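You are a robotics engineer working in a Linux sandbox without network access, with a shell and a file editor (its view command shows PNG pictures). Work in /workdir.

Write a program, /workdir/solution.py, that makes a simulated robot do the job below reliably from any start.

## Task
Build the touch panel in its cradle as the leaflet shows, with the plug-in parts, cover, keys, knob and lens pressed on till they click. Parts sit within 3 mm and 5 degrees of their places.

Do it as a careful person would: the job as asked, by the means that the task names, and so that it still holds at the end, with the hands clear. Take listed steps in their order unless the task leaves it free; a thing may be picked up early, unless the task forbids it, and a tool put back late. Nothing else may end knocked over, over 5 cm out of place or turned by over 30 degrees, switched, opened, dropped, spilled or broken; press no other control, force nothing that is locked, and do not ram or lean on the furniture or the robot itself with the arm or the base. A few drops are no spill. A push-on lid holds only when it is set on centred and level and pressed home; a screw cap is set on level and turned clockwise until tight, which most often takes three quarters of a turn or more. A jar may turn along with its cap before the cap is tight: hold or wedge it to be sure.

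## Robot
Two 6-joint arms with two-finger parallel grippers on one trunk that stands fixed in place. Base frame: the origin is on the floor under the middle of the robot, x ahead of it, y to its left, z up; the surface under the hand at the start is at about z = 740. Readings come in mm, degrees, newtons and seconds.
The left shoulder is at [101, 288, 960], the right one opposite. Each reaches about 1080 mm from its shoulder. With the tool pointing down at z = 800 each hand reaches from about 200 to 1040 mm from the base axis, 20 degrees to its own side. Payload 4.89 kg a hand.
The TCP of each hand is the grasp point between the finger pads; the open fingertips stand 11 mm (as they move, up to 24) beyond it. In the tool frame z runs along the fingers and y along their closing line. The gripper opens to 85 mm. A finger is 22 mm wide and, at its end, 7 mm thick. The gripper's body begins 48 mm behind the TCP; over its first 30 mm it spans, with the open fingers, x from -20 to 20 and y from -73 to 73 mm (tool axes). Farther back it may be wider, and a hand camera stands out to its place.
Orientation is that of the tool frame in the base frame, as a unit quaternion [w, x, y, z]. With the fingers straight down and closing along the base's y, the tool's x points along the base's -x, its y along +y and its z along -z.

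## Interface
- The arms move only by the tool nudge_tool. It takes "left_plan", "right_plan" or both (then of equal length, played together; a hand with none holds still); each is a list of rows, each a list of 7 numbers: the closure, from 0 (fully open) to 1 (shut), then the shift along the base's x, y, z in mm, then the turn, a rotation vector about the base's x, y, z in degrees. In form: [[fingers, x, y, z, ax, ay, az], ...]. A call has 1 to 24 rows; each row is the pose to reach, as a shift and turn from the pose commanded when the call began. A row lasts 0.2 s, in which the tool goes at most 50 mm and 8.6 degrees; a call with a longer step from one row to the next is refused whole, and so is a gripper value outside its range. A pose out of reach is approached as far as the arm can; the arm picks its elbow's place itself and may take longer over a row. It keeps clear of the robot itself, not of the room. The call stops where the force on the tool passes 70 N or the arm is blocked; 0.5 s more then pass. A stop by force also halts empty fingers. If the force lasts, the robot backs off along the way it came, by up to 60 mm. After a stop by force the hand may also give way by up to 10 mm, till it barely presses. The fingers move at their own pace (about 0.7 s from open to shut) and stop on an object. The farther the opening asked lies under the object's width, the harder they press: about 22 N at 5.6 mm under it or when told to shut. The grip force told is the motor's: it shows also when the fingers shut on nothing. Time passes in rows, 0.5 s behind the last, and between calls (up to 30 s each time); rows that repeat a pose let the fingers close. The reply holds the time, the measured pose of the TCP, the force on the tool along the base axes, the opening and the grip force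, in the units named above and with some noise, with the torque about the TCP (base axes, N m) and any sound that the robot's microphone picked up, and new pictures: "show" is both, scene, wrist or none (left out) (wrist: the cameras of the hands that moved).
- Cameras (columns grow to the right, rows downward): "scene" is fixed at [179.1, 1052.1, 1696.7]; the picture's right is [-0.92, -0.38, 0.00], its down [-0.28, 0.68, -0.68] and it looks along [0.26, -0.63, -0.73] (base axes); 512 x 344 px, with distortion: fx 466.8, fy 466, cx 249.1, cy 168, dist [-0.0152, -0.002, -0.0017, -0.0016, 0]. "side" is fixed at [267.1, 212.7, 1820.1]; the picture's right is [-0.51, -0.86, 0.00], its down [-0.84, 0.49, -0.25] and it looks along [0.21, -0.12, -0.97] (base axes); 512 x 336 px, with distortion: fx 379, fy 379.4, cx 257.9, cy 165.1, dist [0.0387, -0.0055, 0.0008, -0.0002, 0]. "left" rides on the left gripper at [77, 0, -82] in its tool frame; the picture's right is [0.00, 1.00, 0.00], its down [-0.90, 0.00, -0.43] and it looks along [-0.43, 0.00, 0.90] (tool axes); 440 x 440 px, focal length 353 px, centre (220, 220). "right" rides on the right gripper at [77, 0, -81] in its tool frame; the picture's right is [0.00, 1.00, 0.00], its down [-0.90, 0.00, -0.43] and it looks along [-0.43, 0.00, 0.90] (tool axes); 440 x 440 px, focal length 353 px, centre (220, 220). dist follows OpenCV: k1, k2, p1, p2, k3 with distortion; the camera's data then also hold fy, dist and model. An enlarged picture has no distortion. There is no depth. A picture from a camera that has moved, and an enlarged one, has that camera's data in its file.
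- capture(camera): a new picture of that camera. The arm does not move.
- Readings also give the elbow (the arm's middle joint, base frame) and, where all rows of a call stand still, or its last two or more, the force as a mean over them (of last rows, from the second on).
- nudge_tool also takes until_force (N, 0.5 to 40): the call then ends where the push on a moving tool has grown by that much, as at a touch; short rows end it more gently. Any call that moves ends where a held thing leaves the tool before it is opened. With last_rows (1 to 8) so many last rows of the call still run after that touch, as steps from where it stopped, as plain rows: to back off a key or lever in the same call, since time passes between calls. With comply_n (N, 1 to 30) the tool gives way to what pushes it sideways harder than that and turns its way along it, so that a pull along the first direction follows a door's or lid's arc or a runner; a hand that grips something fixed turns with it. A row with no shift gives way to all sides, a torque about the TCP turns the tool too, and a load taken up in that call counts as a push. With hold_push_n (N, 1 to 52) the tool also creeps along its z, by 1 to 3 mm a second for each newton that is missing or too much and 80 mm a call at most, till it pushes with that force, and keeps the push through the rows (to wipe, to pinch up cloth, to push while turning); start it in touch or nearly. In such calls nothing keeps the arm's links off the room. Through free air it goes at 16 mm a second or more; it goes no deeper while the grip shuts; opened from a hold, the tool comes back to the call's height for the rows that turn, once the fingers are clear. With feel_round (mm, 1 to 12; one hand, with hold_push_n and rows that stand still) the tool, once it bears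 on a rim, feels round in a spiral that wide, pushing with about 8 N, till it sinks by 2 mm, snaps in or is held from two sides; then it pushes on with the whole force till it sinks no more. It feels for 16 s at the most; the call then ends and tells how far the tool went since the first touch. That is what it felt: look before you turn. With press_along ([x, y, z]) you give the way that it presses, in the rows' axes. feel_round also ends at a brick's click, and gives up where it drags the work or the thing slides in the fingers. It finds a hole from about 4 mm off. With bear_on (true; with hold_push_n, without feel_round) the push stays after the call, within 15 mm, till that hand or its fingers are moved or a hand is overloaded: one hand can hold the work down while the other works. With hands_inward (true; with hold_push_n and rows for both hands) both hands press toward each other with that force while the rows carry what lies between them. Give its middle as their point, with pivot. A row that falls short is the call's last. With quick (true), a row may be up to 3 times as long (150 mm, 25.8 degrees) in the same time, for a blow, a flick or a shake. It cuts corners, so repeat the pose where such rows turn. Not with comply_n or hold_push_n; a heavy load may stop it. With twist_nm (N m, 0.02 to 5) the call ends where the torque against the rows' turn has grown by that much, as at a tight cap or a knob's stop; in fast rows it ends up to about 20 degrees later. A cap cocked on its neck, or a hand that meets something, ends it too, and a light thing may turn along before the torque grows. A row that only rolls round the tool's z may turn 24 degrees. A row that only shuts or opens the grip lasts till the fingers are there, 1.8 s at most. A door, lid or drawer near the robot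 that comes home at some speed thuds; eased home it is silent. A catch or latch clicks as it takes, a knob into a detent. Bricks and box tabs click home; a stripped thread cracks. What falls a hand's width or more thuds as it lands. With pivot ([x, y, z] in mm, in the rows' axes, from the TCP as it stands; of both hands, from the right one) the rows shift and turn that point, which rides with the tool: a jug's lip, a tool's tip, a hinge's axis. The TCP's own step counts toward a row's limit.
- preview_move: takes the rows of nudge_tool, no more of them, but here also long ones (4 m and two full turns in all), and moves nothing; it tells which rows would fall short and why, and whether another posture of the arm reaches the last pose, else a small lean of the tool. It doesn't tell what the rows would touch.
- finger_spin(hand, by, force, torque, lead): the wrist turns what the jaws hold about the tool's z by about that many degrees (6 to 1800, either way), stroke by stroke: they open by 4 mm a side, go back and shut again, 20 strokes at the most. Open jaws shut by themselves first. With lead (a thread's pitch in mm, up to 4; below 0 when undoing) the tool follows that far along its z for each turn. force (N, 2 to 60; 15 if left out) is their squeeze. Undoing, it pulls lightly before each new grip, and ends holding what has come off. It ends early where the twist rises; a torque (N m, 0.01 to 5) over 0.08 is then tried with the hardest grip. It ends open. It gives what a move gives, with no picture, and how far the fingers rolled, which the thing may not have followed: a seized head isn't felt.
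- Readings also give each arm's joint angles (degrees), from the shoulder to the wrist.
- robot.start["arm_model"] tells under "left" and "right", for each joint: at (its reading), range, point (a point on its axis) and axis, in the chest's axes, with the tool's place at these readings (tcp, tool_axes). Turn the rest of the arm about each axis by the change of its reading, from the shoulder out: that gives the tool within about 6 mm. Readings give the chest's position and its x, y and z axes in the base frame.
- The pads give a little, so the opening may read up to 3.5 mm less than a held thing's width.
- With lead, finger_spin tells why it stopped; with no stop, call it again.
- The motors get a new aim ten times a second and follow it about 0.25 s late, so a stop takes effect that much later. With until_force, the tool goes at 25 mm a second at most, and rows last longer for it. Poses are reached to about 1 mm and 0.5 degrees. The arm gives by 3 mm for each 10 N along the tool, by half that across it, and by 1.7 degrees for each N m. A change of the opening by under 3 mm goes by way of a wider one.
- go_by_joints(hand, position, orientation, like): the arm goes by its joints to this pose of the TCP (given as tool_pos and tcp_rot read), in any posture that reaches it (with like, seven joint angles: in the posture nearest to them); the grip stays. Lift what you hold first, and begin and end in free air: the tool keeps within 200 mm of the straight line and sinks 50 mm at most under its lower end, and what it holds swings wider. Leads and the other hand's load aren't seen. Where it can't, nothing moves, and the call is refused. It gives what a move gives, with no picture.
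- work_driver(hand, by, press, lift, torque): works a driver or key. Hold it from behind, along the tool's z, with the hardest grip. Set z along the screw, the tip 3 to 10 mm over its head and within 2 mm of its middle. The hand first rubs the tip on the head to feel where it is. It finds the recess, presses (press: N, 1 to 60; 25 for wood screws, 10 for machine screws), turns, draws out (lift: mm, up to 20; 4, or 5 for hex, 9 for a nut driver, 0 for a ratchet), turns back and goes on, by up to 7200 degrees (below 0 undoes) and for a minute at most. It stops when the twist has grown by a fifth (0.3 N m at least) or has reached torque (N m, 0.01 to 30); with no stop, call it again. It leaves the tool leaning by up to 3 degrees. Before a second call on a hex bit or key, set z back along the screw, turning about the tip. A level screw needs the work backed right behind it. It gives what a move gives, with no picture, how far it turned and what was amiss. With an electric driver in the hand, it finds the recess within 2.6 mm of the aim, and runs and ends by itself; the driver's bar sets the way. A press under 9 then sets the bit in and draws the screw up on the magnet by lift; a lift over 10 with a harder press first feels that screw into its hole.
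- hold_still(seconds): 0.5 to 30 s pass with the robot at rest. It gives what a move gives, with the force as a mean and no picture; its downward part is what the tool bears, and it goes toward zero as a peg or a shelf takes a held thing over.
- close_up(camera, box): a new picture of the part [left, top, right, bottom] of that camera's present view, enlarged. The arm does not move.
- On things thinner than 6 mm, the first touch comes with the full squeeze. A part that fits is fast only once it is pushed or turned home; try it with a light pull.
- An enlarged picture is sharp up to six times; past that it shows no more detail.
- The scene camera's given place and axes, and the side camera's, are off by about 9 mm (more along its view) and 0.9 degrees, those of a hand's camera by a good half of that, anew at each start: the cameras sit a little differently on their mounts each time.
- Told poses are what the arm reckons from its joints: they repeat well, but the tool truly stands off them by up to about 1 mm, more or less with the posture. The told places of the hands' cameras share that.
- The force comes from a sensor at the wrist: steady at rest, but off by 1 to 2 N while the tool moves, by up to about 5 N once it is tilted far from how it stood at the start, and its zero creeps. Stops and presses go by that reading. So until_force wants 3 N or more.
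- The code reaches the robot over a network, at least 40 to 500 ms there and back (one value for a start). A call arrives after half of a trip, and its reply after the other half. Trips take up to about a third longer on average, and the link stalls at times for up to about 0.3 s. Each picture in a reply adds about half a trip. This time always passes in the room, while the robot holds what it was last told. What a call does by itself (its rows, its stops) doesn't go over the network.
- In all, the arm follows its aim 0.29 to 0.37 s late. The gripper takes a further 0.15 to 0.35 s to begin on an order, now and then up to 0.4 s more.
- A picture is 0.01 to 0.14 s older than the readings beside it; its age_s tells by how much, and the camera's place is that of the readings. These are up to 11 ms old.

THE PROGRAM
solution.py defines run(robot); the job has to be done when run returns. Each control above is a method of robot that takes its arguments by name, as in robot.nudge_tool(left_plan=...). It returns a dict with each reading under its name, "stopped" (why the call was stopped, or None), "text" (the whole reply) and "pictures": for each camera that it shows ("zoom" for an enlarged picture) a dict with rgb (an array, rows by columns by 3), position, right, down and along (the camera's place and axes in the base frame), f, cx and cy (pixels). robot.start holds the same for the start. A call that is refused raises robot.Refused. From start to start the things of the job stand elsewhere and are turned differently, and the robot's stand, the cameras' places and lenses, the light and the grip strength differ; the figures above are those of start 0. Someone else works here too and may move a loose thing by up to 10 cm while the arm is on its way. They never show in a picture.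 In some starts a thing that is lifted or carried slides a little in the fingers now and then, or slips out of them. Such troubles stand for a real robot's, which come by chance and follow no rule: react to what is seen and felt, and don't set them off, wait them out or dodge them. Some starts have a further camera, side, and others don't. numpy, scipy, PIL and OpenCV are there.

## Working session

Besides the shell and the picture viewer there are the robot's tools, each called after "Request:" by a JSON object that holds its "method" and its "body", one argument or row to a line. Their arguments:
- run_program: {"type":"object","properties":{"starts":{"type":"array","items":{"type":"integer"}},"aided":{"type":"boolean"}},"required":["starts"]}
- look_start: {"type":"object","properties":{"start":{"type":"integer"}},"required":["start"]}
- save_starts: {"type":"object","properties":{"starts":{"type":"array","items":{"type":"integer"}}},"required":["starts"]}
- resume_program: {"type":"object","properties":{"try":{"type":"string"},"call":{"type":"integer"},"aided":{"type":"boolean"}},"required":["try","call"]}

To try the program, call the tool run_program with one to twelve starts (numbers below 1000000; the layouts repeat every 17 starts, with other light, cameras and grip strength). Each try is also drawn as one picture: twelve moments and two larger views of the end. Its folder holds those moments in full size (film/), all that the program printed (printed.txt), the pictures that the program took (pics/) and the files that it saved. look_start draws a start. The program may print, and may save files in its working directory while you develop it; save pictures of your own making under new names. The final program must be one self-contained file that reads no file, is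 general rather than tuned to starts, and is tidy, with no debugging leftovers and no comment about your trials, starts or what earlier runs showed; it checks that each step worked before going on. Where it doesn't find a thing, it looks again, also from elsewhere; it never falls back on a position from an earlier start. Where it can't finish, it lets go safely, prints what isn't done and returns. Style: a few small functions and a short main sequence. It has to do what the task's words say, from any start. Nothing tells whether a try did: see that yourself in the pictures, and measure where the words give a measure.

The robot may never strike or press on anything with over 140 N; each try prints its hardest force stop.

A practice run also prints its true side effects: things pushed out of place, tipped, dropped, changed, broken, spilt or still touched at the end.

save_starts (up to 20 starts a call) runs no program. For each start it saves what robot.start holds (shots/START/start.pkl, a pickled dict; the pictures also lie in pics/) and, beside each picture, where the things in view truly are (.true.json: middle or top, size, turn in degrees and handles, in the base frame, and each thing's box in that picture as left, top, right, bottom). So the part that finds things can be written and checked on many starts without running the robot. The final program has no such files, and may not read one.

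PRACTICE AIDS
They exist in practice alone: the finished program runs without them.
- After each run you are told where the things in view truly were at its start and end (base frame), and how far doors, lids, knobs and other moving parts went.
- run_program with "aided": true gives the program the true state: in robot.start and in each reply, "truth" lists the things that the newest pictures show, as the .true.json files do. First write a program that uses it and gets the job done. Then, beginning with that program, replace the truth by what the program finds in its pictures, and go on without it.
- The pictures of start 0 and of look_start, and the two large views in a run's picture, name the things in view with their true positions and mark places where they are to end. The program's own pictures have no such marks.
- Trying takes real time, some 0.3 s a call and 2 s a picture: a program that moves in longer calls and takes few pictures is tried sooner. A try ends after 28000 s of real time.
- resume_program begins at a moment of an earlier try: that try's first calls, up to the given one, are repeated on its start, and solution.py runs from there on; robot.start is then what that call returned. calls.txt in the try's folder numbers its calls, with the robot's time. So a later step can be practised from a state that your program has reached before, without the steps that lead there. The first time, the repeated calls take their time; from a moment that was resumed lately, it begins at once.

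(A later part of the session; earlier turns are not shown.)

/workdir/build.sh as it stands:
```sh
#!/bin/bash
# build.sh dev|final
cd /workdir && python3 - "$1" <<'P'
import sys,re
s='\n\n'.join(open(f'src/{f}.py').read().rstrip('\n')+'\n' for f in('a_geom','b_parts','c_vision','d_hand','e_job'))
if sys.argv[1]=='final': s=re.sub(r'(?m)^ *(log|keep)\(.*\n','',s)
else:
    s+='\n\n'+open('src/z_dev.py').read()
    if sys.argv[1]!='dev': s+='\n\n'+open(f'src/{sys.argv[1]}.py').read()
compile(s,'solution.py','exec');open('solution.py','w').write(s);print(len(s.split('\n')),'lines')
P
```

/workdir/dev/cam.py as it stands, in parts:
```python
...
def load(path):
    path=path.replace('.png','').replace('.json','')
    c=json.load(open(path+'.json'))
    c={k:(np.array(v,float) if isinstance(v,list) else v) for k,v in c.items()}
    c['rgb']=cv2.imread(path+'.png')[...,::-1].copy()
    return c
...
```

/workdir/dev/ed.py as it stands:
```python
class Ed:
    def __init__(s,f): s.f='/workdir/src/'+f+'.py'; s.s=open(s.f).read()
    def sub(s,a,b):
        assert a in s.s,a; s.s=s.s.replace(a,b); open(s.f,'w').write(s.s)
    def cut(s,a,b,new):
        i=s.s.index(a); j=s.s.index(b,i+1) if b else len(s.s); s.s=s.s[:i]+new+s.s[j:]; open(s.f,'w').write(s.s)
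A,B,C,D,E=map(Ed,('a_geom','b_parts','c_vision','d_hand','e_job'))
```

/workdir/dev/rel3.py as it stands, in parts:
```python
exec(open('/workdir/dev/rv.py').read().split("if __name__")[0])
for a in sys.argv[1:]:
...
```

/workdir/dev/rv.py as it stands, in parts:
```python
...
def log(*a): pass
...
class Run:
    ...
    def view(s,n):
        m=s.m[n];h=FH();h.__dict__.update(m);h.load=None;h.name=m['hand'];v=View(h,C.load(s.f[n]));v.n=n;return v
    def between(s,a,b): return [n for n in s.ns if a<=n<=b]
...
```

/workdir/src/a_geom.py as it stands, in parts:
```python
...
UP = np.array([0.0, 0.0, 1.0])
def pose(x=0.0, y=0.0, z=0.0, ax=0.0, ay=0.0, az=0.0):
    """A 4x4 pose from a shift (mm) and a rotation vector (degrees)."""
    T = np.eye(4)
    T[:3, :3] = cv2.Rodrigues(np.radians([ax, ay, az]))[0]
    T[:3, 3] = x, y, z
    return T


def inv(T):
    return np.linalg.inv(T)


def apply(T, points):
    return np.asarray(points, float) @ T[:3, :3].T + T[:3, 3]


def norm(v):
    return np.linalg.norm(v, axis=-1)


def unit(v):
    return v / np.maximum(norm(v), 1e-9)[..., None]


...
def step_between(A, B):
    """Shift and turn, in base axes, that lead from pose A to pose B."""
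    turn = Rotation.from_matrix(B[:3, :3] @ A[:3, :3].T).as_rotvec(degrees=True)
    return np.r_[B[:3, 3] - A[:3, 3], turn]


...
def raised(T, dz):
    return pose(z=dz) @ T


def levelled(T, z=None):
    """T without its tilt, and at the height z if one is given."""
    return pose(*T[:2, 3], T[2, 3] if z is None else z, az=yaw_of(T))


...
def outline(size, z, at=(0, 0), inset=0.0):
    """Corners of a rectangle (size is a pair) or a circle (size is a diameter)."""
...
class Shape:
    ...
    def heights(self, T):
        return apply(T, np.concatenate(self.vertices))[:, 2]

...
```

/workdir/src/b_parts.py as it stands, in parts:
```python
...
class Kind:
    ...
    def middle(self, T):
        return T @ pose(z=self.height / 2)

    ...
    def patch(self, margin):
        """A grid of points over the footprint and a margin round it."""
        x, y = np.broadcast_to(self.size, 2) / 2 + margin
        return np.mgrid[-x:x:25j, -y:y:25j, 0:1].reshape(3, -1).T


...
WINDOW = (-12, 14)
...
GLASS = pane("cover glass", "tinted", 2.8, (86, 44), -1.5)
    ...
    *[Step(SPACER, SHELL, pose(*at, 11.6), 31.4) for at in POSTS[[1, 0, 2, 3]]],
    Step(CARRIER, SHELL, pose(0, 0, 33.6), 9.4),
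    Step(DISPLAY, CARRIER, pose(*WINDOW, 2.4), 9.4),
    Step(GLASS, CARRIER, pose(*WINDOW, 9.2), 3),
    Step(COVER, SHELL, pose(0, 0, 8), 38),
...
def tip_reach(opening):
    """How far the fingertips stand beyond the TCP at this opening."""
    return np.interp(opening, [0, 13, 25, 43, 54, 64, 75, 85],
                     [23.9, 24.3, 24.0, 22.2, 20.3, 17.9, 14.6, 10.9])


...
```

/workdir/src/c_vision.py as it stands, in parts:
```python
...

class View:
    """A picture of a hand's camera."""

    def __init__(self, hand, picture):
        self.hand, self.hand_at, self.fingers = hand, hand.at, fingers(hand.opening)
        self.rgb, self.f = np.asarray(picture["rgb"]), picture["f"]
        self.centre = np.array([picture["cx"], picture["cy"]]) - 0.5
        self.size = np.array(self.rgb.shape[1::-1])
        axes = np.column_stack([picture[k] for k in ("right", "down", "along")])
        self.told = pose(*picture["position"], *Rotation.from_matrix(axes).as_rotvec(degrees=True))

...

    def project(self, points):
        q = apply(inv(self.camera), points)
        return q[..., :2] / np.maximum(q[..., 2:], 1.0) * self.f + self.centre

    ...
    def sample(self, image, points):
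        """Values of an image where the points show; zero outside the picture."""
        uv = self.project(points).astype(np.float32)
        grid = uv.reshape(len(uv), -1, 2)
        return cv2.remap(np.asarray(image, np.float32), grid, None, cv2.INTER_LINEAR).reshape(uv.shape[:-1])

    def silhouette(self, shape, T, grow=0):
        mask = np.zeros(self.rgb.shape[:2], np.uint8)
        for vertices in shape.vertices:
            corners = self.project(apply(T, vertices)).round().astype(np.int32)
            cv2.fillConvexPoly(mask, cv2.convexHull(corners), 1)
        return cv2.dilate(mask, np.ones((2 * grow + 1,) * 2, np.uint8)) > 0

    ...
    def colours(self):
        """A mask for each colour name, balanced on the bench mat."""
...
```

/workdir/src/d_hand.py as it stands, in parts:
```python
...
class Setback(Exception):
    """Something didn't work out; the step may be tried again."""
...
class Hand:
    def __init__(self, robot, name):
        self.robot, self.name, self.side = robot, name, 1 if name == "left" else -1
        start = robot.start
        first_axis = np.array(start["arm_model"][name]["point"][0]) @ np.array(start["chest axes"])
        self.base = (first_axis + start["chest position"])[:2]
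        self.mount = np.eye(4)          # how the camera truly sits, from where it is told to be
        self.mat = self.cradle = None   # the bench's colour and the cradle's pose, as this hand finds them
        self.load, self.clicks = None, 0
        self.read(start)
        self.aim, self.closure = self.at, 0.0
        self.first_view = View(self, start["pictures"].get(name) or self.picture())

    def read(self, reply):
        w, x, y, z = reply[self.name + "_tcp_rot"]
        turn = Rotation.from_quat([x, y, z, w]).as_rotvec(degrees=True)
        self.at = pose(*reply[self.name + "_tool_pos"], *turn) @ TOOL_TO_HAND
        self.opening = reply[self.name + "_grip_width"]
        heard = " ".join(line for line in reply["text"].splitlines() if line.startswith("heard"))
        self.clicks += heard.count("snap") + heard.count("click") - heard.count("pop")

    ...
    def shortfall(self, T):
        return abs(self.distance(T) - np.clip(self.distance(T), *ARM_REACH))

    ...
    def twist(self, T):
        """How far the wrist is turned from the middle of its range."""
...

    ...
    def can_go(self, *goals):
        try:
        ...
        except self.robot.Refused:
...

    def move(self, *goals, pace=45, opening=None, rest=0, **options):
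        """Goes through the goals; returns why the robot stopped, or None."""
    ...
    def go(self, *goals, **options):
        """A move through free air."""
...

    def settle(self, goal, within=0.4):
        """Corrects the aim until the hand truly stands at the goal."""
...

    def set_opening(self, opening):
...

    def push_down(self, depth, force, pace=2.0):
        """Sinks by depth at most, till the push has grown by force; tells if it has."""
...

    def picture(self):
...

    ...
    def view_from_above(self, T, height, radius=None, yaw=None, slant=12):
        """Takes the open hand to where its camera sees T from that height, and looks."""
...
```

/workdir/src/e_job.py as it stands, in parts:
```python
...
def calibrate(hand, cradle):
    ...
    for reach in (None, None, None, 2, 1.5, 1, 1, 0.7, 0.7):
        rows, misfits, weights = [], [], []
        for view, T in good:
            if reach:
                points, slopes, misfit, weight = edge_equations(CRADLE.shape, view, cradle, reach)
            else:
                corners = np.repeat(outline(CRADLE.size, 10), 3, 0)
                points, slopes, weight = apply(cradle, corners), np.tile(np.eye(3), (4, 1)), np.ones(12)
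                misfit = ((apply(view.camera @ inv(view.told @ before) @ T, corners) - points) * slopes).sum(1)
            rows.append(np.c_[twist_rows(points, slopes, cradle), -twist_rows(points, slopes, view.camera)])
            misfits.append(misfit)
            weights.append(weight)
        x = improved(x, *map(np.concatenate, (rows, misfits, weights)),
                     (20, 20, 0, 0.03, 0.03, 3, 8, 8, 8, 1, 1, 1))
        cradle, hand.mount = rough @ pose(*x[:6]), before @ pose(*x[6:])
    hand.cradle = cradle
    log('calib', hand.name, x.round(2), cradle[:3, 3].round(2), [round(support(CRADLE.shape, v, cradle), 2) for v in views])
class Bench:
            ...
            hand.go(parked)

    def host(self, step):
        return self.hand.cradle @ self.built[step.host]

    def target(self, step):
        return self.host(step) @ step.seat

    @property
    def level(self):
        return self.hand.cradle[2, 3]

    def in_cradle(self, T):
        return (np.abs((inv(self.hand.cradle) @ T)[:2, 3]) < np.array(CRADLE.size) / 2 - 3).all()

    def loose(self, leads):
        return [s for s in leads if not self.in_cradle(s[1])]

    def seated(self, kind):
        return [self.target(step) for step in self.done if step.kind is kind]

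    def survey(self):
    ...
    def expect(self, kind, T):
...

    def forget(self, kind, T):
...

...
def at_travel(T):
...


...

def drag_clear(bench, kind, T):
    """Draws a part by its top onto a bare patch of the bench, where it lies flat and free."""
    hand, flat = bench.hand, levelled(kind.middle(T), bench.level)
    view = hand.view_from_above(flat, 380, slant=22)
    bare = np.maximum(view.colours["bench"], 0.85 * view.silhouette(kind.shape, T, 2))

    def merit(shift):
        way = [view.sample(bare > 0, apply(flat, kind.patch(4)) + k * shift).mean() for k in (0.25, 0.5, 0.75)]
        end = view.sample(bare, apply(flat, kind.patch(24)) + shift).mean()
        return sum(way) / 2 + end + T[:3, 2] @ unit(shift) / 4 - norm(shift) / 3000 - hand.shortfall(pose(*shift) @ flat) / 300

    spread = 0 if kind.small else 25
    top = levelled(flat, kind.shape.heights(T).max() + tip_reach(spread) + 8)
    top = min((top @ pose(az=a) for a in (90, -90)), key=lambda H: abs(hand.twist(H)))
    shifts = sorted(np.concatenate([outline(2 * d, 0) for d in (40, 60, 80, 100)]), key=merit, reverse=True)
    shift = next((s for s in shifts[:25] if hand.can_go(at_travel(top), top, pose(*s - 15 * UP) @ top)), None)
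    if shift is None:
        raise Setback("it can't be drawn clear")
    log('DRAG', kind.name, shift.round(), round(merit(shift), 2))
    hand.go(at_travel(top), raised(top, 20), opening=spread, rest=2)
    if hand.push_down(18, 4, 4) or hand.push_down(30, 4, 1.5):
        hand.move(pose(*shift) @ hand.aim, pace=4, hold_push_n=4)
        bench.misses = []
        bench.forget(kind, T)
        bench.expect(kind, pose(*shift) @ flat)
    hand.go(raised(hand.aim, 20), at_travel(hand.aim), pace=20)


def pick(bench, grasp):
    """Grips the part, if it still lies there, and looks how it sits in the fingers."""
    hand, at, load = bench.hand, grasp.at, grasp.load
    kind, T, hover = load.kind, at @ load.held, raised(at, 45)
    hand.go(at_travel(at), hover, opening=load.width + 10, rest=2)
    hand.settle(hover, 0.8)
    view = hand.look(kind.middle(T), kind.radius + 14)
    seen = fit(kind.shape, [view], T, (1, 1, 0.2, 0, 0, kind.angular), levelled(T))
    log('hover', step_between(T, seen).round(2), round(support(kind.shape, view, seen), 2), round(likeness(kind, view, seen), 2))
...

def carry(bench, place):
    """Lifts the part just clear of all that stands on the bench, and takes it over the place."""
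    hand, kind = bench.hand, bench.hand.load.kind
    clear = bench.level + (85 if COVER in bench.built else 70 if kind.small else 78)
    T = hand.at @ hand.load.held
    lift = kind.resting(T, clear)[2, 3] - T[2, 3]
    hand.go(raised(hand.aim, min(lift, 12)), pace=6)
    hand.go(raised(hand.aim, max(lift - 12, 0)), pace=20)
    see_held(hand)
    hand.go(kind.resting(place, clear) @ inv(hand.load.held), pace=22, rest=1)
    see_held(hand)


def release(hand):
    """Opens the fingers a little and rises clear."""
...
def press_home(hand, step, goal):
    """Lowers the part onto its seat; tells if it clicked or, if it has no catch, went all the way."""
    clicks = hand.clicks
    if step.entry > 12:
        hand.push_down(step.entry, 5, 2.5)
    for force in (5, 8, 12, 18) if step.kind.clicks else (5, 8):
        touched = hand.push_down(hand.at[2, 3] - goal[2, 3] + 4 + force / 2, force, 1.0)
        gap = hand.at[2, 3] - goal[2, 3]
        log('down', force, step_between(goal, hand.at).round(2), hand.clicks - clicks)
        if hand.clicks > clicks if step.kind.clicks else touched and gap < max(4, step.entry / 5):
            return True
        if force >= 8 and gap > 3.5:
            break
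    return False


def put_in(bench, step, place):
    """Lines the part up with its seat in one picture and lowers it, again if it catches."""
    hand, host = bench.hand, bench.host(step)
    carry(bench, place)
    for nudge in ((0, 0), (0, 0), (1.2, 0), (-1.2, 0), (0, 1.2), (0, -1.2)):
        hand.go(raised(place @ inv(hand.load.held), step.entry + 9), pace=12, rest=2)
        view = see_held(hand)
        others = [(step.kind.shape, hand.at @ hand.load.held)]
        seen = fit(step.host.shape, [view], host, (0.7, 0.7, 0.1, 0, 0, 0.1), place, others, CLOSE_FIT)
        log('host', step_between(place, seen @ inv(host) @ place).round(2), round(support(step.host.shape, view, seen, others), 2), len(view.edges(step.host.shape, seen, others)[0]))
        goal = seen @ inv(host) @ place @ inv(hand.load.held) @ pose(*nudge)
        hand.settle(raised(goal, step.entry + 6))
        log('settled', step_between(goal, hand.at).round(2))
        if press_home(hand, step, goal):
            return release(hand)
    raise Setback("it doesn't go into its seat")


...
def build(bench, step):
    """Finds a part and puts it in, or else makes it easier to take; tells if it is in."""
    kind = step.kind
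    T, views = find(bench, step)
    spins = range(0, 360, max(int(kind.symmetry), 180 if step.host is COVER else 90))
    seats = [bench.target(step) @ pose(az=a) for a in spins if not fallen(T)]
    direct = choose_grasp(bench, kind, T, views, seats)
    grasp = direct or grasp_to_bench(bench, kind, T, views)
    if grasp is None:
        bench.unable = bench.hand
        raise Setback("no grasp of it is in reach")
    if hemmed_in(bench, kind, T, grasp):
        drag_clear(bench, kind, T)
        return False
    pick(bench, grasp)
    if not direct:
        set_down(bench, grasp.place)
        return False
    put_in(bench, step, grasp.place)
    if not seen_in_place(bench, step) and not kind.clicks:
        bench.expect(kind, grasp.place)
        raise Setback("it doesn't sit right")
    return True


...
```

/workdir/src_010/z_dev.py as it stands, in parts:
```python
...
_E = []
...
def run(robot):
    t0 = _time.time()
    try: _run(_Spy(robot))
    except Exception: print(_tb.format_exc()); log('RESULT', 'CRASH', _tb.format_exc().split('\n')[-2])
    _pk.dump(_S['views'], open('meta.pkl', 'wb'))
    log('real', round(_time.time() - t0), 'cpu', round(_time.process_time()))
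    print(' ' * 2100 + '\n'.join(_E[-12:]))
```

View /workdir/view/s.png

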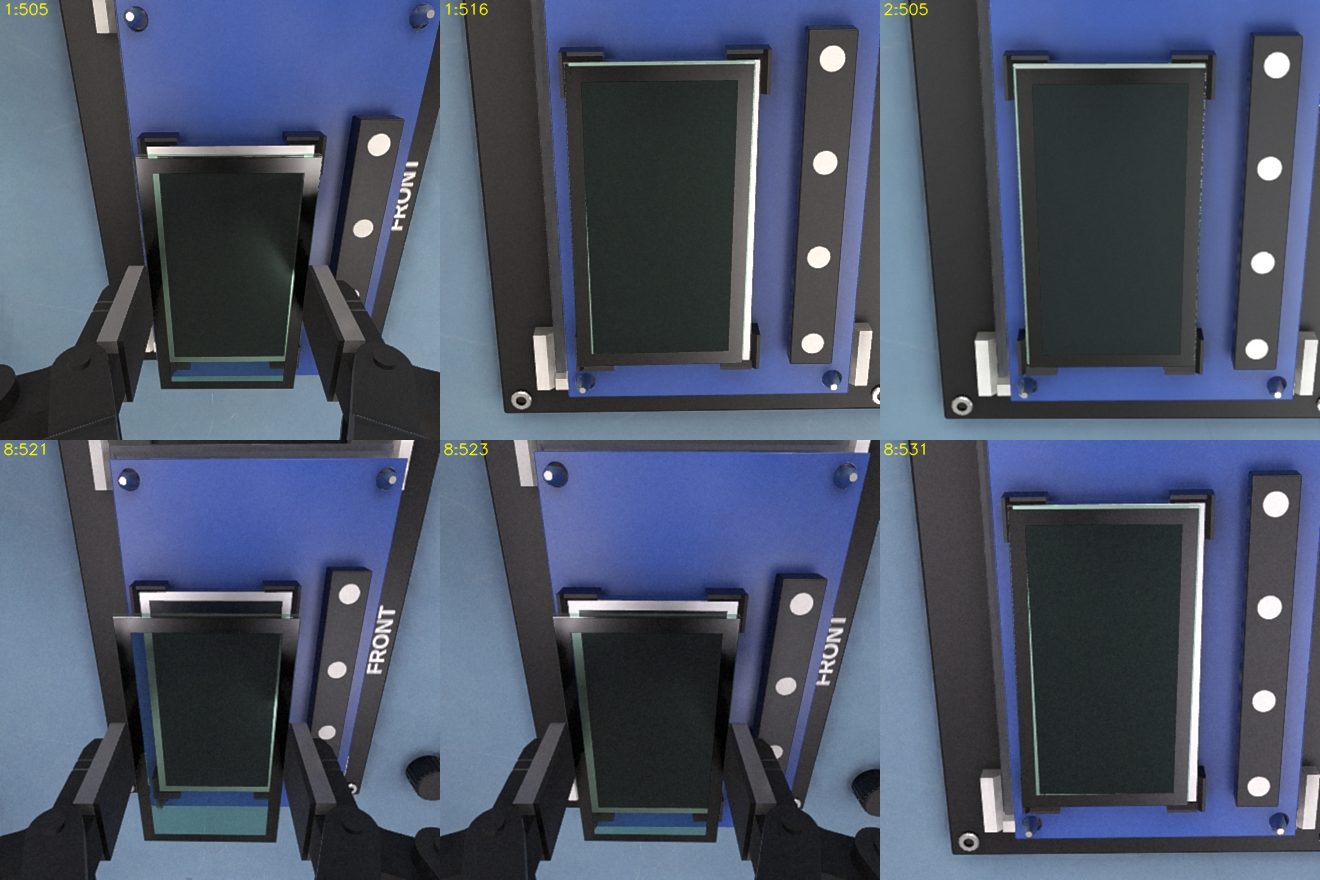

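```bash
cd /workdir && cp -r src src_018 && python3 - <<'P'
exec(open('dev/ed.py').read())
C.cut("""        axes = np.column_stack([picture[k]""","    def project(","""
    @property
    def camera(self):
        return self.hand_at @ self.hand.mount

""")
C.sub("""class View:
""","""def camera_pose(picture):
    axes = np.column_stack([picture[k] for k in ("right", "down", "along")])
    return pose(*picture["position"], *Rotation.from_matrix(axes).as_rotvec(degrees=True))


class View:
""")
D.sub("""        self.mount = np.eye(4)          # how the camera truly sits, from where it is told to be
""","")
D.sub("""        self.first_view = View(self, start["pictures"].get(name) or self.picture())
""","""        picture = start["pictures"].get(name) or self.picture()
        self.mount = inv(self.at) @ camera_pose(picture)    # the camera's pose on the hand
        self.first_view = View(self, picture)
""")
E.sub("inv(view.told @ before)","inv(view.hand_at @ before)")
E.cut("def drag_clear(","def pick(",'''def over_top(hand, kind, T):
    """The hand's pose with its fingertips a little over the middle of a part's top."""
    top = levelled(kind.middle(T), kind.shape.heights(T).max() + tip_reach(0) + 8)
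    return min((top @ pose(az=a) for a in (90, -90)), key=lambda H: abs(hand.twist(H)))


def rub(hand, kind, T, shifts):
    """Sets the fingertips lightly on a part and takes them through the shifts."""
    top = over_top(hand, kind, T)
    hand.go(at_travel(top), raised(top, 20), opening=0 if kind.small else 25, rest=2)
    if not (hand.push_down(18, 4, 4) or hand.push_down(30, 4, 1.5)):
        raise Setback("its top wasn't felt")
    log('rub from', round(hand.at[2, 3] - top[2, 3] + 8, 1))
    hand.move(*[pose(*shift) @ hand.aim for shift in shifts], pace=4, hold_push_n=4)
    log('rub to', round(hand.at[2, 3] - top[2, 3] + 8, 1))
    hand.go(raised(hand.aim, 20), at_travel(hand.aim), pace=20)


def drag_clear(bench, kind, T):
    """Draws a part by its top onto a bare patch of the bench, where it lies flat and free."""
    hand, flat, top = bench.hand, levelled(kind.middle(T), bench.level), over_top(bench.hand, kind, T)
    view = hand.view_from_above(flat, 380, slant=22)
    bare = np.maximum(view.colours["bench"], 0.85 * view.silhouette(kind.shape, T, 2))

    def merit(shift):
        way = [view.sample(bare > 0, apply(flat, kind.patch(4)) + k * shift).mean() for k in (0.25, 0.5, 0.75)]
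        end = view.sample(bare, apply(flat, kind.patch(24)) + shift).mean()
        downhill = T[:3, 2] @ unit(shift)
        return sum(way) / 2 + end + downhill / 4 - norm(shift) / 3000 - hand.shortfall(pose(*shift) @ flat) / 300

    shifts = sorted(np.concatenate([outline(2 * d, 0) for d in (40, 60, 80, 100)]), key=merit, reverse=True)
    shift = next((s for s in shifts[:25] if hand.can_go(at_travel(top), top, pose(*s - 15 * UP) @ top)), None)
    if shift is None:
        raise Setback("it can't be drawn clear")
    log('DRAG', kind.name, shift.round(), round(merit(shift), 2))
    rub(hand, kind, T, [shift])
    bench.misses = []
    bench.forget(kind, T)
    bench.expect(kind, pose(*shift) @ flat)


''')
E.sub("""            break
    return False


def put_in""","""            break
    hand.go(raised(hand.aim, 2), pace=1)
    return hand.clicks > clicks and hand.push_down(8, 4, 1.0)


def put_in""")
E.sub("""    carry(bench, place)
    for nudge""","""    on_host = [(s.kind.shape, bench.target(s)) for s in bench.done if s.host is step.host]
    carry(bench, place)
    for nudge""")
E.sub("others = [(step.kind.shape, hand.at @ hand.load.held)]","others = [(step.kind.shape, hand.at @ hand.load.held), *on_host]")
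E.sub("""    put_in(bench, step, grasp.place)
""","""    put_in(bench, step, grasp.place)
    if kind is GLASS:       # its guides are low: a small circle lets it drop in where it rides on one
        rub(bench.hand, kind, grasp.place, outline(7, 0))
""")
s=open('dev/rv.py').read()
s=s.replace("h.name=m['hand'];v=View(h,C.load(s.f[n]))","h.name=m['hand'];p=C.load(s.f[n])\n        if norm(h.mount[:3,3])<50: h.mount=inv(h.at)@camera_pose(p)@h.mount\n        v=View(h,p)")
open('dev/rv.py','w').write(s)
P
cat > src/x_bed.py <<'P'
def _run(robot):
    hand = Hand(robot, 'right')
    T = pose(624.9, 161.9, 791.9, az=89.7)
    def look(): hand.view_from_above(T, 230, 66, 90, 20)
    look(); rub(hand, GLASS, T, outline(7, 0)); look()
    for dx, dy in ((0, 0), (2, 2), (-2, 0), (0, 2), (-2, -2)):
        H = T @ pose(z=0.8 + tip_reach(54))
        if dx or dy:
            hand.go(at_travel(H), raised(H, 15), opening=62, rest=2); hand.settle(raised(H, 15)); hand.push_down(15, 4, 3); hand.settle(H, 0.25)
            hand.set_opening(42); log('grip', hand.opening)
            hand.go(raised(hand.aim, 6), pace=2); hand.go(hand.aim @ pose(dx, dy), pace=2, rest=1); hand.push_down(8, 4, 1); log('set', step_between(H, hand.at).round(1)); release(hand)
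        look(); rub(hand, GLASS, T, outline(7, 0)); look()
P
./build.sh x_bed; grep calib runs/018_start8/printed.txt | cut -c1-200
```

```text
1509 lines
[46 68s] calib left [-0.39  4.59  0.    0.    0.01  0.84  2.54  1.83  2.38 -0.19 -0.02 -0.61] [611.28 149.81 739.88] [0.93, 0.91, 0.92, 0.83, 0.91, 0.91]
[72 106s] calib right [-1.09 -6.14  0.    0.04 -0.06  0.03  3.55 -4.31 -1.45 -0.08  0.15  0.02] [610.94 150.12 739.69] [0.93, 0.86, 0.88, 0.91, 0.85, 0.9]
```

```bash
cd /workdir && sed -i 's/624.9, 161.9, 791.9/624.5, 161.8, 792.5/' src/x_bed.py && ./build.sh x_bed
```

```text
1509 lines
```

Request:
{"method": "resume_program", "body": {
  "try": "018_start8",
  "call": 531
}}

```text
start 8: the program ran to its end; ended at 974 s after 117 calls; force stops 0; side effects: none; picture: runs/020_start8/film.png
truly, at the start (base frame, mm): back shell middle [627.0, 366.0, 761.0], turned -89.0 degrees; circuit board middle [470.0, 487.0, 747.0], turned -54.0 degrees; spacer middle [370.0, -44.0, 751.0], turned 108.0 degrees; spacer middle [741.0, 220.0, 751.0], turned 139.0 degrees; spacer middle [478.0, 145.0, 751.0], turned 8.0 degrees; spacer middle [762.0, 123.0, 751.0], turned 145.0 degrees; display carrier middle [551.0, -98.0, 746.0], turned -78.0 degrees; display module middle [658.0, 598.0, 743.0], turned -10.0 degrees; cover glass middle [569.0, -254.0, 747.0], turned -17.0 degrees; relay middle [447.0, 140.0, 748.0], turned 79.0 degrees; relay middle [401.0, 232.0, 748.0], turned -128.0 degrees; terminal block middle [603.0, 18.0, 748.0], turned 173.0 degrees; buzzer middle [499.0, 99.0, 747.0], turned 75.0 degrees; front cover middle [712.0, -92.0, 768.0], turned -100.0 degrees; green key cap middle [453.0, 73.0, 748.0], turned -162.0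 degrees; yellow key cap middle [478.0, -255.0, 748.0], turned -148.0 degrees
truly, at the end (base frame, mm): back shell middle [610.0, 150.0, 771.0], turned -90.0 degrees; circuit board middle [610.0, 149.0, 767.0], turned -90.0 degrees; spacer middle [652.0, 221.0, 773.0], turned 110.0 degrees; spacer middle [652.0, 78.0, 773.0], turned 139.0 degrees; spacer middle [568.0, 78.0, 773.0], turned 23.0 degrees; spacer middle [568.0, 221.0, 773.0], turned 147.0 degrees; display carrier middle [610.0, 149.0, 790.0], turned -90.0 degrees; display module middle [624.0, 161.0, 790.0], turned 90.0 degrees; cover glass middle [625.0, 161.0, 795.0], turned 90.0 degrees; relay middle [591.0, 193.0, 770.0], turned 90.0 degrees; relay middle [629.0, 193.0, 770.0], turned -90.0 degrees; terminal block middle [591.0, 103.0, 770.0], turned 91.0 degrees; buzzer middle [629.0, 103.0, 769.0], turned 31.0 degrees; front cover middle [712.0, -92.0, 768.0], turned -100.0 degrees; green key cap middle [453.0, 73.0, 748.0], turned -162.0 degrees; yellow key cap middle [478.0, -255.0, 748.0], turned -148.0 degrees
4 858s] rub to 0.9
[56 874s] grip 53.9
[59 880s] set [ 0.1 -0.7  1.8 -0.2 -0.3 -0. ]
[68 893s] rub from 1.0
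[69 897s] rub to 1.0
[77 909s] grip 53.9
[80 914s] set [-1.2 -0.2  0.2 -0.1 -0.1 -0.2]
[89 928s] rub from 0.9
[90 932s] rub to 0.8
[100 946s] grip 53.9
[103 951s] set [ 1.9 -1.6  2.1 -0.  -0.2  0.1]
[112 964s] rub from 3.0
[113 968s] rub to 1.0
[117 974s] real 205 cpu 2
                                                                                                                                                                                                                                                                                                                                                                                                                                                                                                                                                                                                                                                                                                                                                                                                                                                                                                                                                                                                                                                                                                                                                                                                                                                                                                                                                                                                                                                                                                                                                                                                                                                                                                                                                                                                                                                                                                                                                                                                                                                                                                                                                                                    [117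] real 205 cpu 2
```

```bash
cd /workdir; grep "rub\|set " runs/020_start8/printed.txt | cut -c1-60 | tr '\n' ';'; grep hold_push runs/020_start8/calls_full.txt | cut -c1-260 | head -3; python3 dev/rv.py 4 340 020_start8 1-200
```

```text
[7 796s] rub from 2.3;[8 800s] rub to 1.0;[18 815s] rub from 1.0;[19 818s] rub to 0.8;[34 840s] set [-1.5  1.1  1.6 -0.3  0.2 -0.2];[43 854s] rub from 1.2;[44 858s] rub to 0.9;[59 880s] set [ 0.1 -0.7  1.8 -0.2 -0.3 -0. ];[68 893s] rub from 1.0;[69 897s] rub to 1.0;[80 914s] set [-1.2 -0.2  0.2 -0.1 -0.1 -0.2];[89 928s] rub from 0.9;[90 932s] rub to 0.8;[103 951s] set [ 1.9 -1.6  2.1 -0.  -0.2  0.1];[112 964s] rub from 3.0;[113 968s] rub to 1.0;8 800.3 nudge_tool right 16 [0.71, 3.23, -1.34, 0.0, 0.0, 0.0, 0.0] {'hold_push_n': 4} -> [627.4, 160.2, 820.2] [-1.6, -0.8, 3.3] 25.7 0.4 []
19 818.5 nudge_tool right 16 [0.71, 3.23, -1.34, 0.0, 0.0, 0.0, 0.0] {'hold_push_n': 4} -> [627.4, 160.3, 820.0] [-1.9, -2.0, 3.5] 25.1 0.4 []
44 857.9 nudge_tool right 16 [0.71, 3.23, -1.34, 0.0, 0.0, 0.0, 0.0] {'hold_push_n': 4} -> [626.8, 160.1, 820.1] [-2.4, -1.2, 3.6] 24.8 0.5 []
```

View /workdir/view/s.png

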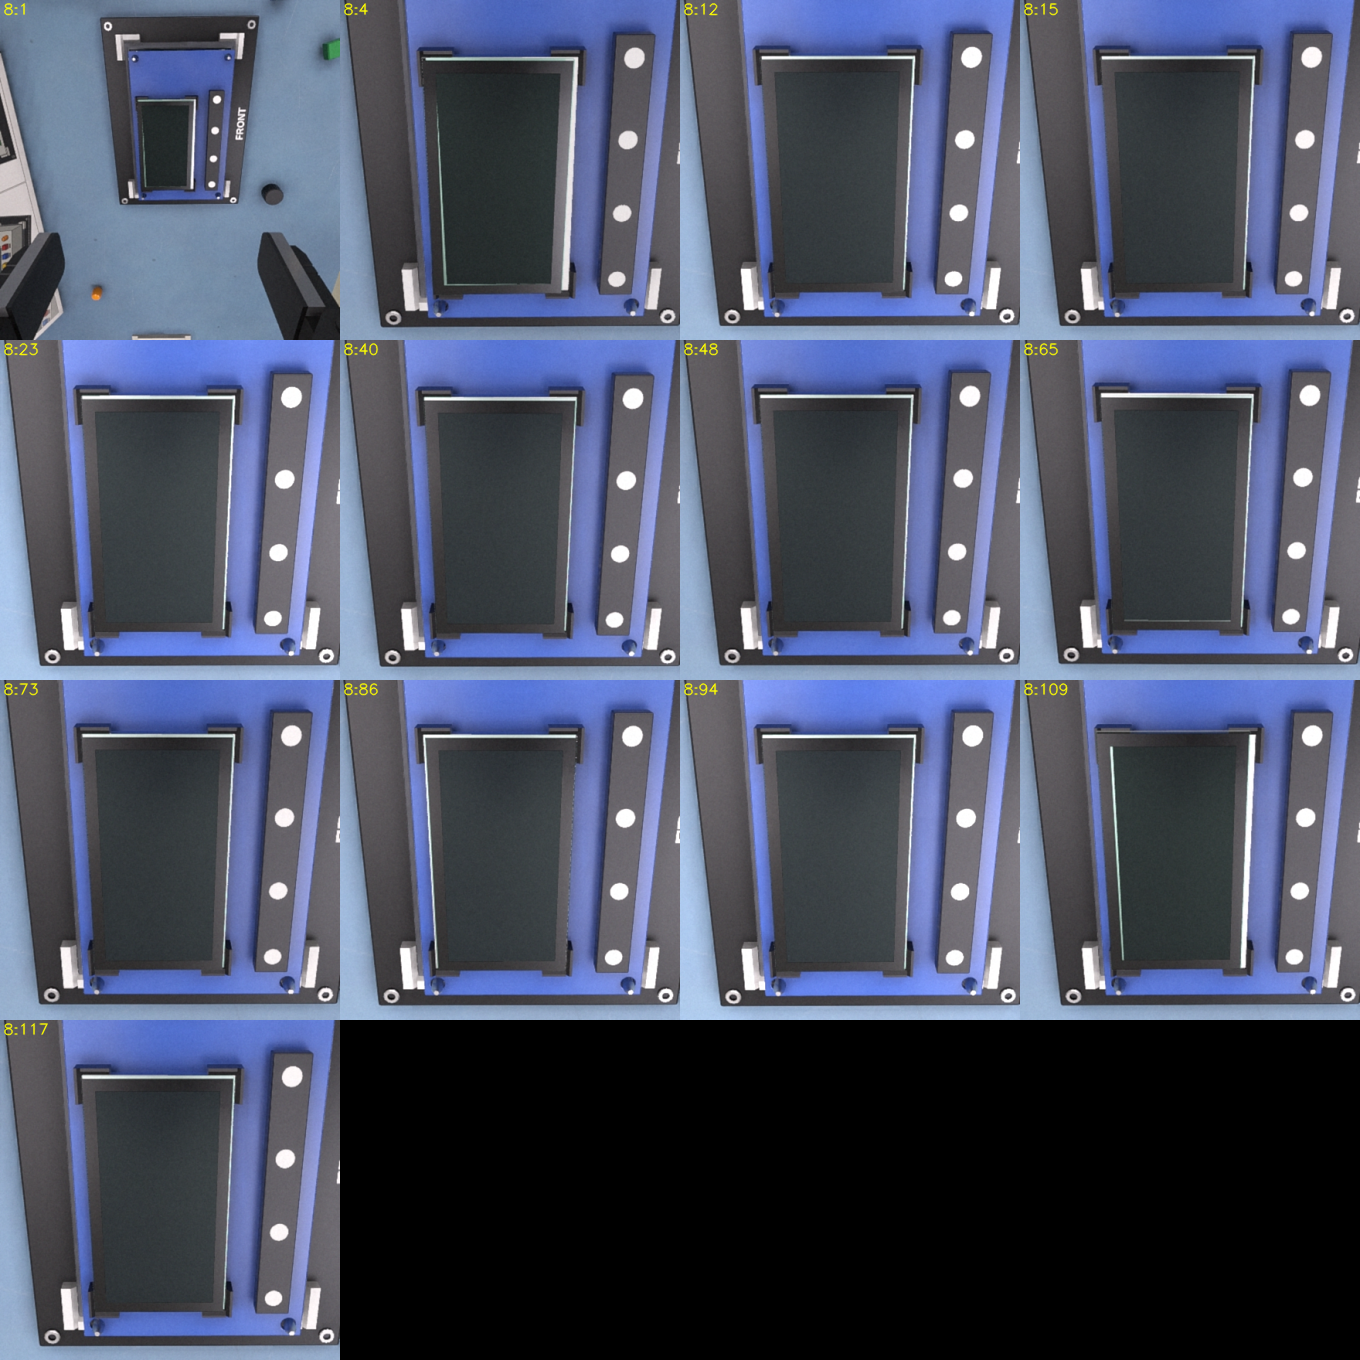

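```bash
cd /workdir && python3 - <<'P'
exec(open('dev/ed.py').read())
E.sub("""a small circle lets it drop in where it rides on one
        rub(bench.hand, kind, grasp.place, outline(7, 0))""","""a small spiral lets it drop in where it rides on one
        rub(bench.hand, kind, grasp.place, np.concatenate([outline(d, 0)[::2] for d in (7.5, 3.5, 1.5)]))""")
B.sub("pose(0, 0, 33.6), 9.4)","pose(0, 0, 34), 9)")
B.sub("pose(*WINDOW, 2.4), 9.4)","pose(*WINDOW, 2.8), 9)")
B.sub("pose(*WINDOW, 9.2), 3)","pose(*WINDOW, 9.6), 3)")
s=open('src/z_dev.py').read()
s=s.replace("print(' ' * 2100 + '\\n'.join(_E[-12:]))","print('=' * 2100 + '\\n' + '\\n'.join(_E[-12:]))")
open('src/z_dev.py','w').write(s)
P
./build.sh dev
```

```text
1495 lines
```

Request:
{"method": "run_program", "body": {
  "starts": [3,11,12,15,17,18,22,25,26,27,30,31]
}}

```text
start 3: the program ran to its end; ended at 1116 s after 675 calls; force stops 0; side effects: none; picture: runs/021_start3/film.png
truly, at the start (base frame, mm): back shell middle [603.0, 231.0, 761.0], turned -102.0 degrees; circuit board middle [444.0, 253.0, 747.0], turned -87.0 degrees; spacer middle [637.0, 22.0, 751.0], turned -20.0 degrees; spacer middle [397.0, 24.0, 751.0], turned -1.0 degrees; spacer middle [372.0, 76.0, 751.0], turned 146.0 degrees; spacer middle [278.0, -239.0, 751.0], turned 146.0 degrees; display carrier middle [435.0, -236.0, 746.0], turned -95.0 degrees; display module middle [549.0, 433.0, 748.0], turned 0.0 degrees; cover glass middle [478.0, -437.0, 746.0], turned -12.0 degrees; relay middle [450.0, 447.0, 748.0], turned 51.0 degrees; relay middle [361.0, -44.0, 748.0], turned -118.0 degrees; terminal block middle [297.0, 66.0, 748.0], turned -120.0 degrees; buzzer middle [377.0, -126.0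, 747.0], turned -135.0 degrees; front cover middle [578.0, -247.0, 768.0], turned 81.0 degrees; green key cap middle [687.0, -451.0, 748.0], turned 127.0 degrees; yellow key cap middle [330.0, -395.0, 748.0], turned -91.0 degrees
truly, at the end (base frame, mm): back shell middle [510.0, 0.0, 771.0], turned -90.0 degrees; circuit board middle [511.0, 0.0, 767.0], turned -90.0 degrees; spacer middle [553.0, 72.0, 773.0], turned -22.0 degrees; spacer middle [553.0, -72.0, 773.0], turned -1.0 degrees; spacer middle [469.0, 72.0, 773.0], turned 112.0 degrees; spacer middle [468.0, -72.0, 773.0], turned -110.0 degrees; display carrier middle [510.0, 0.0, 790.0], turned -90.0 degrees; display module middle [525.0, 12.0, 790.0], turned -90.0 degrees; cover glass middle [524.0, 12.0, 795.0], turned 90.0 degrees; relay middle [492.0, 44.0, 770.0], turned 91.0 degrees; relay middle [530.0, 44.0, 770.0], turned -90.0 degrees; terminal block middle [492.0, -46.0, 770.0], turned -90.0 degrees; buzzer middle [530.0, -46.0, 769.0], turned -120.0 degrees; front cover middle [510.0, 0.0, 786.0], turned -90.0 degrees; green key cap middle [478.0, 54.0, 804.0], turned -180.0 degrees; yellow key cap middle [478.0, 24.0, 804.0], turned 90.0 degrees
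  ] 0.23 11
[667 1102s] settled [ 0.29  0.1  14.63 -0.24 -0.    0.01]
[668 1106s]    >> heard: snap
[668 1106s] down 5 [-0.41 -0.2   0.23 -0.16 -0.08  0.01] 1
[674 1112s] CHECK knob [-0.57  0.58 -0.31  0.13 -0.11  0.  ] 0.97 0.97
[675 1116s] RESULT 0 [] 0
The touch panel is built.
[675 1116s] real 1225 cpu 139
========================================================================================================================================================================================================================================================================================================================================================================================================================================================================================================================================================================================================================================================================================================================================================================================================================================================================================================================================================================================================================================================================================================================================================================================================================================================================================================================================================================================================================================================================================================================================================================================================================================================================================================================================================================================================================================================================================================================================================================================================================================================================================================================================================================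============
[99] SETBACK it doesn't lie there any more
[675] RESULT 0 [] 0
[675] real 1225 cpu 139

start 11: the program ran to its end; ended at 1375 s after 680 calls; force stops 0; side effects: none; picture: runs/021_start11/film.png
truly, at the start (base frame, mm): back shell middle [626.0, 280.0, 761.0], turned -77.0 degrees; circuit board middle [474.0, 298.0, 747.0], turned -89.0 degrees; spacer middle [416.0, 110.0, 751.0], turned -55.0 degrees; spacer middle [383.0, 94.0, 751.0], turned 123.0 degrees; spacer middle [427.0, 67.0, 751.0], turned -119.0 degrees; spacer middle [454.0, 177.0, 751.0], turned 171.0 degrees; display carrier middle [469.0, -168.0, 746.0], turned -89.0 degrees; display module middle [496.0, 450.0, 746.0], turned 3.0 degrees; cover glass middle [636.0, -371.0, 748.0], turned 6.0 degrees; relay middle [346.0, 196.0, 748.0], turned 39.0 degrees; relay middle [404.0, 459.0, 748.0], turned 137.0 degrees; terminal block middle [666.0, -75.0, 748.0], turned -40.0 degrees; buzzer middle [427.0, -42.0, 747.0], turned -73.0 degrees; front cover middle [620.0, -201.0, 768.0], turned -88.0 degrees; green key cap middle [462.0, -433.0, 748.0], turned 7.0 degrees; yellow key cap middle [429.0, 23.0, 748.0], turned -57.0 degrees
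truly, at the end (base frame, mm): back shell middle [560.0, 50.0, 771.0], turned -90.0 degrees; circuit board middle [561.0, 50.0, 767.0], turned -90.0 degrees; spacer middle [603.0, 122.0, 773.0], turned -84.0 degrees; spacer middle [519.0, -22.0, 773.0], turned 138.0 degrees; spacer middle [518.0, 122.0, 773.0], turned -117.0 degrees; spacer middle [603.0, -22.0, 773.0], turned -173.0 degrees; display carrier middle [561.0, 50.0, 790.0], turned -90.0 degrees; display module middle [575.0, 62.0, 790.0], turned -90.0 degrees; cover glass middle [575.0, 62.0, 795.0], turned 90.0 degrees; relay middle [580.0, 94.0, 770.0], turned -90.0 degrees; terminal block middle [542.0, 4.0, 770.0], turned -89.0 degrees; buzzer middle [580.0, 4.0, 769.0], turned -73.0 degrees; front cover middle [560.0, 50.0, 786.0], turned -90.0 degrees; green key cap middle [527.0, 104.0, 804.0], turned 90.0 degrees; yellow key cap middle [527.0, 74.0, 804.0], turned -180.0 degrees; blue key cap middle [527.0, 44.0, 804.0], turned 0.0 degrees
51s] host [-0.07 -0.43 -0.   -0.    0.    0.  ] 0.2 13
[672 1357s] settled [-0.15 -0.36 16.18 -0.06  0.26 -0.11]
[673 1362s]    >> heard: snap
[673 1362s] down 5 [-0.35 -0.36  0.08  0.02  0.18 -0.11] 1
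[679 1369s] CHECK knob [-0.54 -0.14 -0.39  0.21 -0.08  0.  ] 0.92 0.92
[680 1375s] RESULT 0 [] 0
The touch panel is built.
[680 1375s] real 1373 cpu 148
====================================================================================================================================================================================================================================================================================================================================================================================================================================================================================================================================================================================================================================================================================================================================================================================================================================================================================================================================================================================================================================================================================================================================================================================================================================================================================================================================================================================================================================================================================================================================================================================================================================================================================================================================================================================================================================================================================================================================================================================================================================================================================================================================================================================
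[680] RESULT 0 [] 0
[680] real 1373 cpu 148

start 12: the program ran to its end; ended at 1128 s after 776 calls; force stops 0; side effects: none; picture: runs/021_start12/film.png
truly, at the start (base frame, mm): back shell middle [526.0, 301.0, 761.0], turned -83.0 degrees; circuit board middle [388.0, 283.0, 747.0], turned -94.0 degrees; spacer middle [318.0, 416.0, 751.0], turned -80.0 degrees; spacer middle [312.0, -69.0, 751.0], turned -134.0 degrees; spacer middle [277.0, 220.0, 751.0], turned 127.0 degrees; spacer middle [593.0, 77.0, 751.0], turned 155.0 degrees; display carrier middle [366.0, -191.0, 746.0], turned -89.0 degrees; display module middle [490.0, 450.0, 751.0], turned 0.0 degrees; cover glass middle [529.0, -346.0, 749.0], turned -1.0 degrees; relay middle [312.0, 14.0, 748.0], turned -152.0 degrees; relay middle [239.0, -181.0, 748.0], turned 57.0 degrees; terminal block middle [292.0, 65.0, 748.0], turned -130.0 degrees; buzzer middle [601.0, -9.0, 747.0], turned -21.0 degrees; front cover middle [511.0, -204.0, 768.0], turned -98.0 degrees; green key cap middle [323.0, -304.0, 748.0], turned 99.0 degrees; yellow key cap middle [249.0, -315.0, 748.0], turned -58.0 degrees
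truly, at the end (base frame, mm): back shell middle [460.0, 50.0, 771.0], turned -90.0 degrees; circuit board middle [461.0, 49.0, 767.0], turned -90.0 degrees; spacer middle [418.0, -22.0, 773.0], turned -35.0 degrees; spacer middle [418.0, 122.0, 773.0], turned 53.0 degrees; spacer middle [503.0, 122.0, 773.0], turned 156.0 degrees; display carrier middle [461.0, 50.0, 790.0], turned -90.0 degrees; display module middle [474.0, 62.0, 790.0], turned -90.0 degrees; cover glass middle [475.0, 62.0, 795.0], turned 90.0 degrees; relay middle [442.0, 93.0, 770.0], turned -90.0 degrees; relay middle [480.0, 93.0, 770.0], turned 90.0 degrees; terminal block middle [442.0, 3.0, 770.0], turned 90.0 degrees; buzzer middle [480.0, 3.0, 769.0], turned -36.0 degrees; front cover middle [460.0, 50.0, 786.0], turned -90.0 degrees; green key cap middle [427.0, 104.0, 804.0], turned 90.0 degrees; yellow key cap middle [427.0, 74.0, 804.0], turned -180.0 degrees; blue key cap middle [427.0, 44.0, 804.0], turned 0.0 degrees
-0.  ] 0.4 13
[768 1112s] settled [-0.22 -0.22 15.19 -0.09 -0.04 -0.1 ]
[769 1116s]    >> heard: snap
[769 1116s] down 5 [ 0.28  0.18  0.29 -0.01 -0.12 -0.1 ] 1
[775 1123s] CHECK knob [-0.18 -0.44 -0.66 -0.27 -0.06 -0.  ] 0.93 0.93
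[776 1128s] RESULT 0 [] 0
The touch panel is built.
[776 1128s] real 1298 cpu 149
====================================================================================================================================================================================================================================================================================================================================================================================================================================================================================================================================================================================================================================================================================================================================================================================================================================================================================================================================================================================================================================================================================================================================================================================================================================================================================================================================================================================================================================================================================================================================================================================================================================================================================================================================================================================================================================================================================================================================================================================================================================================================================================================================================================================
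[614] SETBACK no grasp of it is in reach
[776] RESULT 0 [] 0
[776] real 1298 cpu 149

start 15: the program ran to its end; ended at 1223 s after 691 calls; force stops 0; side effects: none; picture: runs/021_start15/film.png
truly, at the start (base frame, mm): back shell middle [633.0, 405.0, 761.0], turned -80.0 degrees; circuit board middle [465.0, 386.0, 747.0], turned -90.0 degrees; spacer middle [707.0, 85.0, 751.0], turned -35.0 degrees; spacer middle [665.0, 155.0, 751.0], turned 126.0 degrees; spacer middle [452.0, 176.0, 751.0], turned -138.0 degrees; spacer middle [364.0, 274.0, 751.0], turned 143.0 degrees; display carrier middle [410.0, -315.0, 746.0], turned -65.0 degrees; display module middle [539.0, 581.0, 748.0], turned 13.0 degrees; cover glass middle [677.0, -284.0, 746.0], turned 6.0 degrees; relay middle [485.0, 517.0, 748.0], turned 102.0 degrees; relay middle [464.0, 1.0, 748.0], turned 159.0 degrees; terminal block middle [396.0, 165.0, 748.0], turned 64.0 degrees; buzzer middle [403.0, 35.0, 747.0], turned -99.0 degrees; front cover middle [633.0, -67.0, 768.0], turned 21.0 degrees; green key cap middle [423.0, -59.0, 748.0], turned 140.0 degrees; yellow key cap middle [438.0, 63.0, 748.0], turned 164.0 degrees
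truly, at the end (base frame, mm): back shell middle [560.0, 150.0, 771.0], turned -90.0 degrees; circuit board middle [560.0, 150.0, 767.0], turned -90.0 degrees; spacer middle [518.0, 78.0, 773.0], turned -122.0 degrees; spacer middle [518.0, 222.0, 773.0], turned -142.0 degrees; display carrier middle [561.0, 150.0, 790.0], turned -90.0 degrees; display module middle [575.0, 162.0, 790.0], turned -90.0 degrees; cover glass middle [574.0, 162.0, 795.0], turned 90.0 degrees; relay middle [541.0, 194.0, 770.0], turned 90.0 degrees; terminal block middle [541.0, 104.0, 770.0], turned -90.0 degrees; buzzer middle [579.0, 105.0, 769.0], turned -84.0 degrees; front cover middle [560.0, 150.0, 786.0], turned -90.0 degrees; green key cap middle [527.0, 204.0, 804.0], turned 90.0 degrees; yellow key cap middle [527.0, 174.0, 804.0], turned 90.0 degrees; blue key cap middle [527.0, 144.0, 804.0], turned 180.0 degrees; red key cap middle [527.0, 114.0, 804.0], turned 0.0 degrees; rotary knob middle [574.0, 86.0, 811.0], turned -83.0 degrees
2s] host [ 0.31  0.14  0.   -0.   -0.    0.  ] 0.77 26
[683 1208s] settled [ 0.44 -0.31 15.9  -0.1   0.14 -0.17]
[684 1212s]    >> heard: snap
[684 1212s] down 5 [ 0.54 -0.01  0.1   0.06 -0.02 -0.17] 1
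[690 1218s] CHECK knob [ 0.82 -0.51 -0.84 -0.16  0.18 -0.  ] 0.93 0.93
[691 1223s] RESULT 0 [] 0
The touch panel is built.
[691 1223s] real 1297 cpu 158
====================================================================================================================================================================================================================================================================================================================================================================================================================================================================================================================================================================================================================================================================================================================================================================================================================================================================================================================================================================================================================================================================================================================================================================================================================================================================================================================================================================================================================================================================================================================================================================================================================================================================================================================================================================================================================================================================================================================================================================================================================================================================================================================================================================================
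[691] RESULT 0 [] 0
[691] real 1297 cpu 158

start 17: the program ran to its end; ended at 1082 s after 662 calls; force stops 0; side effects: none; picture: runs/021_start17/film.png
truly, at the start (base frame, mm): back shell middle [631.0, 321.0, 761.0], turned -94.0 degrees; circuit board middle [440.0, 458.0, 747.0], turned -168.0 degrees; spacer middle [660.0, 136.0, 751.0], turned -57.0 degrees; spacer middle [408.0, 201.0, 751.0], turned 101.0 degrees; spacer middle [526.0, 268.0, 751.0], turned 121.0 degrees; spacer middle [351.0, 249.0, 751.0], turned 116.0 degrees; display carrier middle [503.0, -107.0, 746.0], turned 89.0 degrees; display module middle [673.0, 490.0, 748.0], turned -12.0 degrees; cover glass middle [565.0, -329.0, 748.0], turned 32.0 degrees; relay middle [333.0, 429.0, 748.0], turned 86.0 degrees; relay middle [454.0, 268.0, 748.0], turned 173.0 degrees; terminal block middle [342.0, -185.0, 748.0], turned 98.0 degrees; buzzer middle [508.0, 331.0, 747.0], turned -95.0 degrees; front cover middle [644.0, -150.0, 768.0], turned -89.0 degrees; green key cap middle [404.0, 47.0, 748.0], turned -8.0 degrees; yellow key cap middle [475.0, -226.0, 748.0], turned -93.0 degrees
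truly, at the end (base frame, mm): back shell middle [560.0, 100.0, 771.0], turned -90.0 degrees; circuit board middle [560.0, 100.0, 767.0], turned -90.0 degrees; spacer middle [603.0, 172.0, 773.0], turned -27.0 degrees; spacer middle [519.0, 28.0, 773.0], turned 87.0 degrees; spacer middle [603.0, 28.0, 773.0], turned 136.0 degrees; spacer middle [518.0, 172.0, 773.0], turned -169.0 degrees; display carrier middle [560.0, 101.0, 790.0], turned -90.0 degrees; display module middle [574.0, 113.0, 790.0], turned -90.0 degrees; cover glass middle [575.0, 113.0, 795.0], turned 90.0 degrees; relay middle [541.0, 144.0, 770.0], turned -89.0 degrees; relay middle [579.0, 144.0, 770.0], turned 90.0 degrees; terminal block middle [541.0, 54.0, 770.0], turned -90.0 degrees; buzzer middle [579.0, 54.0, 769.0], turned -109.0 degrees; front cover middle [560.0, 100.0, 786.0], turned -90.0 degrees; green key cap middle [528.0, 154.0, 804.0], turned -90.0 degrees; yellow key cap middle [527.0, 124.0, 804.0], turned 0.0 degrees
 ] 0.37 11
[654 1066s] settled [-0.22 -0.15 15.98 -0.09  0.32  0.05]
[655 1070s]    >> heard: snap
[655 1070s] down 5 [ 0.38  0.25  0.08 -0.01  0.24  0.05] 1
[661 1077s] CHECK knob [ 0.28 -0.08 -0.84 -0.24  0.17 -0.  ] 0.95 0.91
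[662 1082s] RESULT 0 [] 0
The touch panel is built.
[662 1082s] real 1201 cpu 136
====================================================================================================================================================================================================================================================================================================================================================================================================================================================================================================================================================================================================================================================================================================================================================================================================================================================================================================================================================================================================================================================================================================================================================================================================================================================================================================================================================================================================================================================================================================================================================================================================================================================================================================================================================================================================================================================================================================================================================================================================================================================================================================================================================================================
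[428] SETBACK it doesn't lie there any more
[662] RESULT 0 [] 0
[662] real 1201 cpu 136

start 18: the program ran to its end; ended at 1319 s after 759 calls; force stops 0; side effects: none; picture: runs/021_start18/film.png
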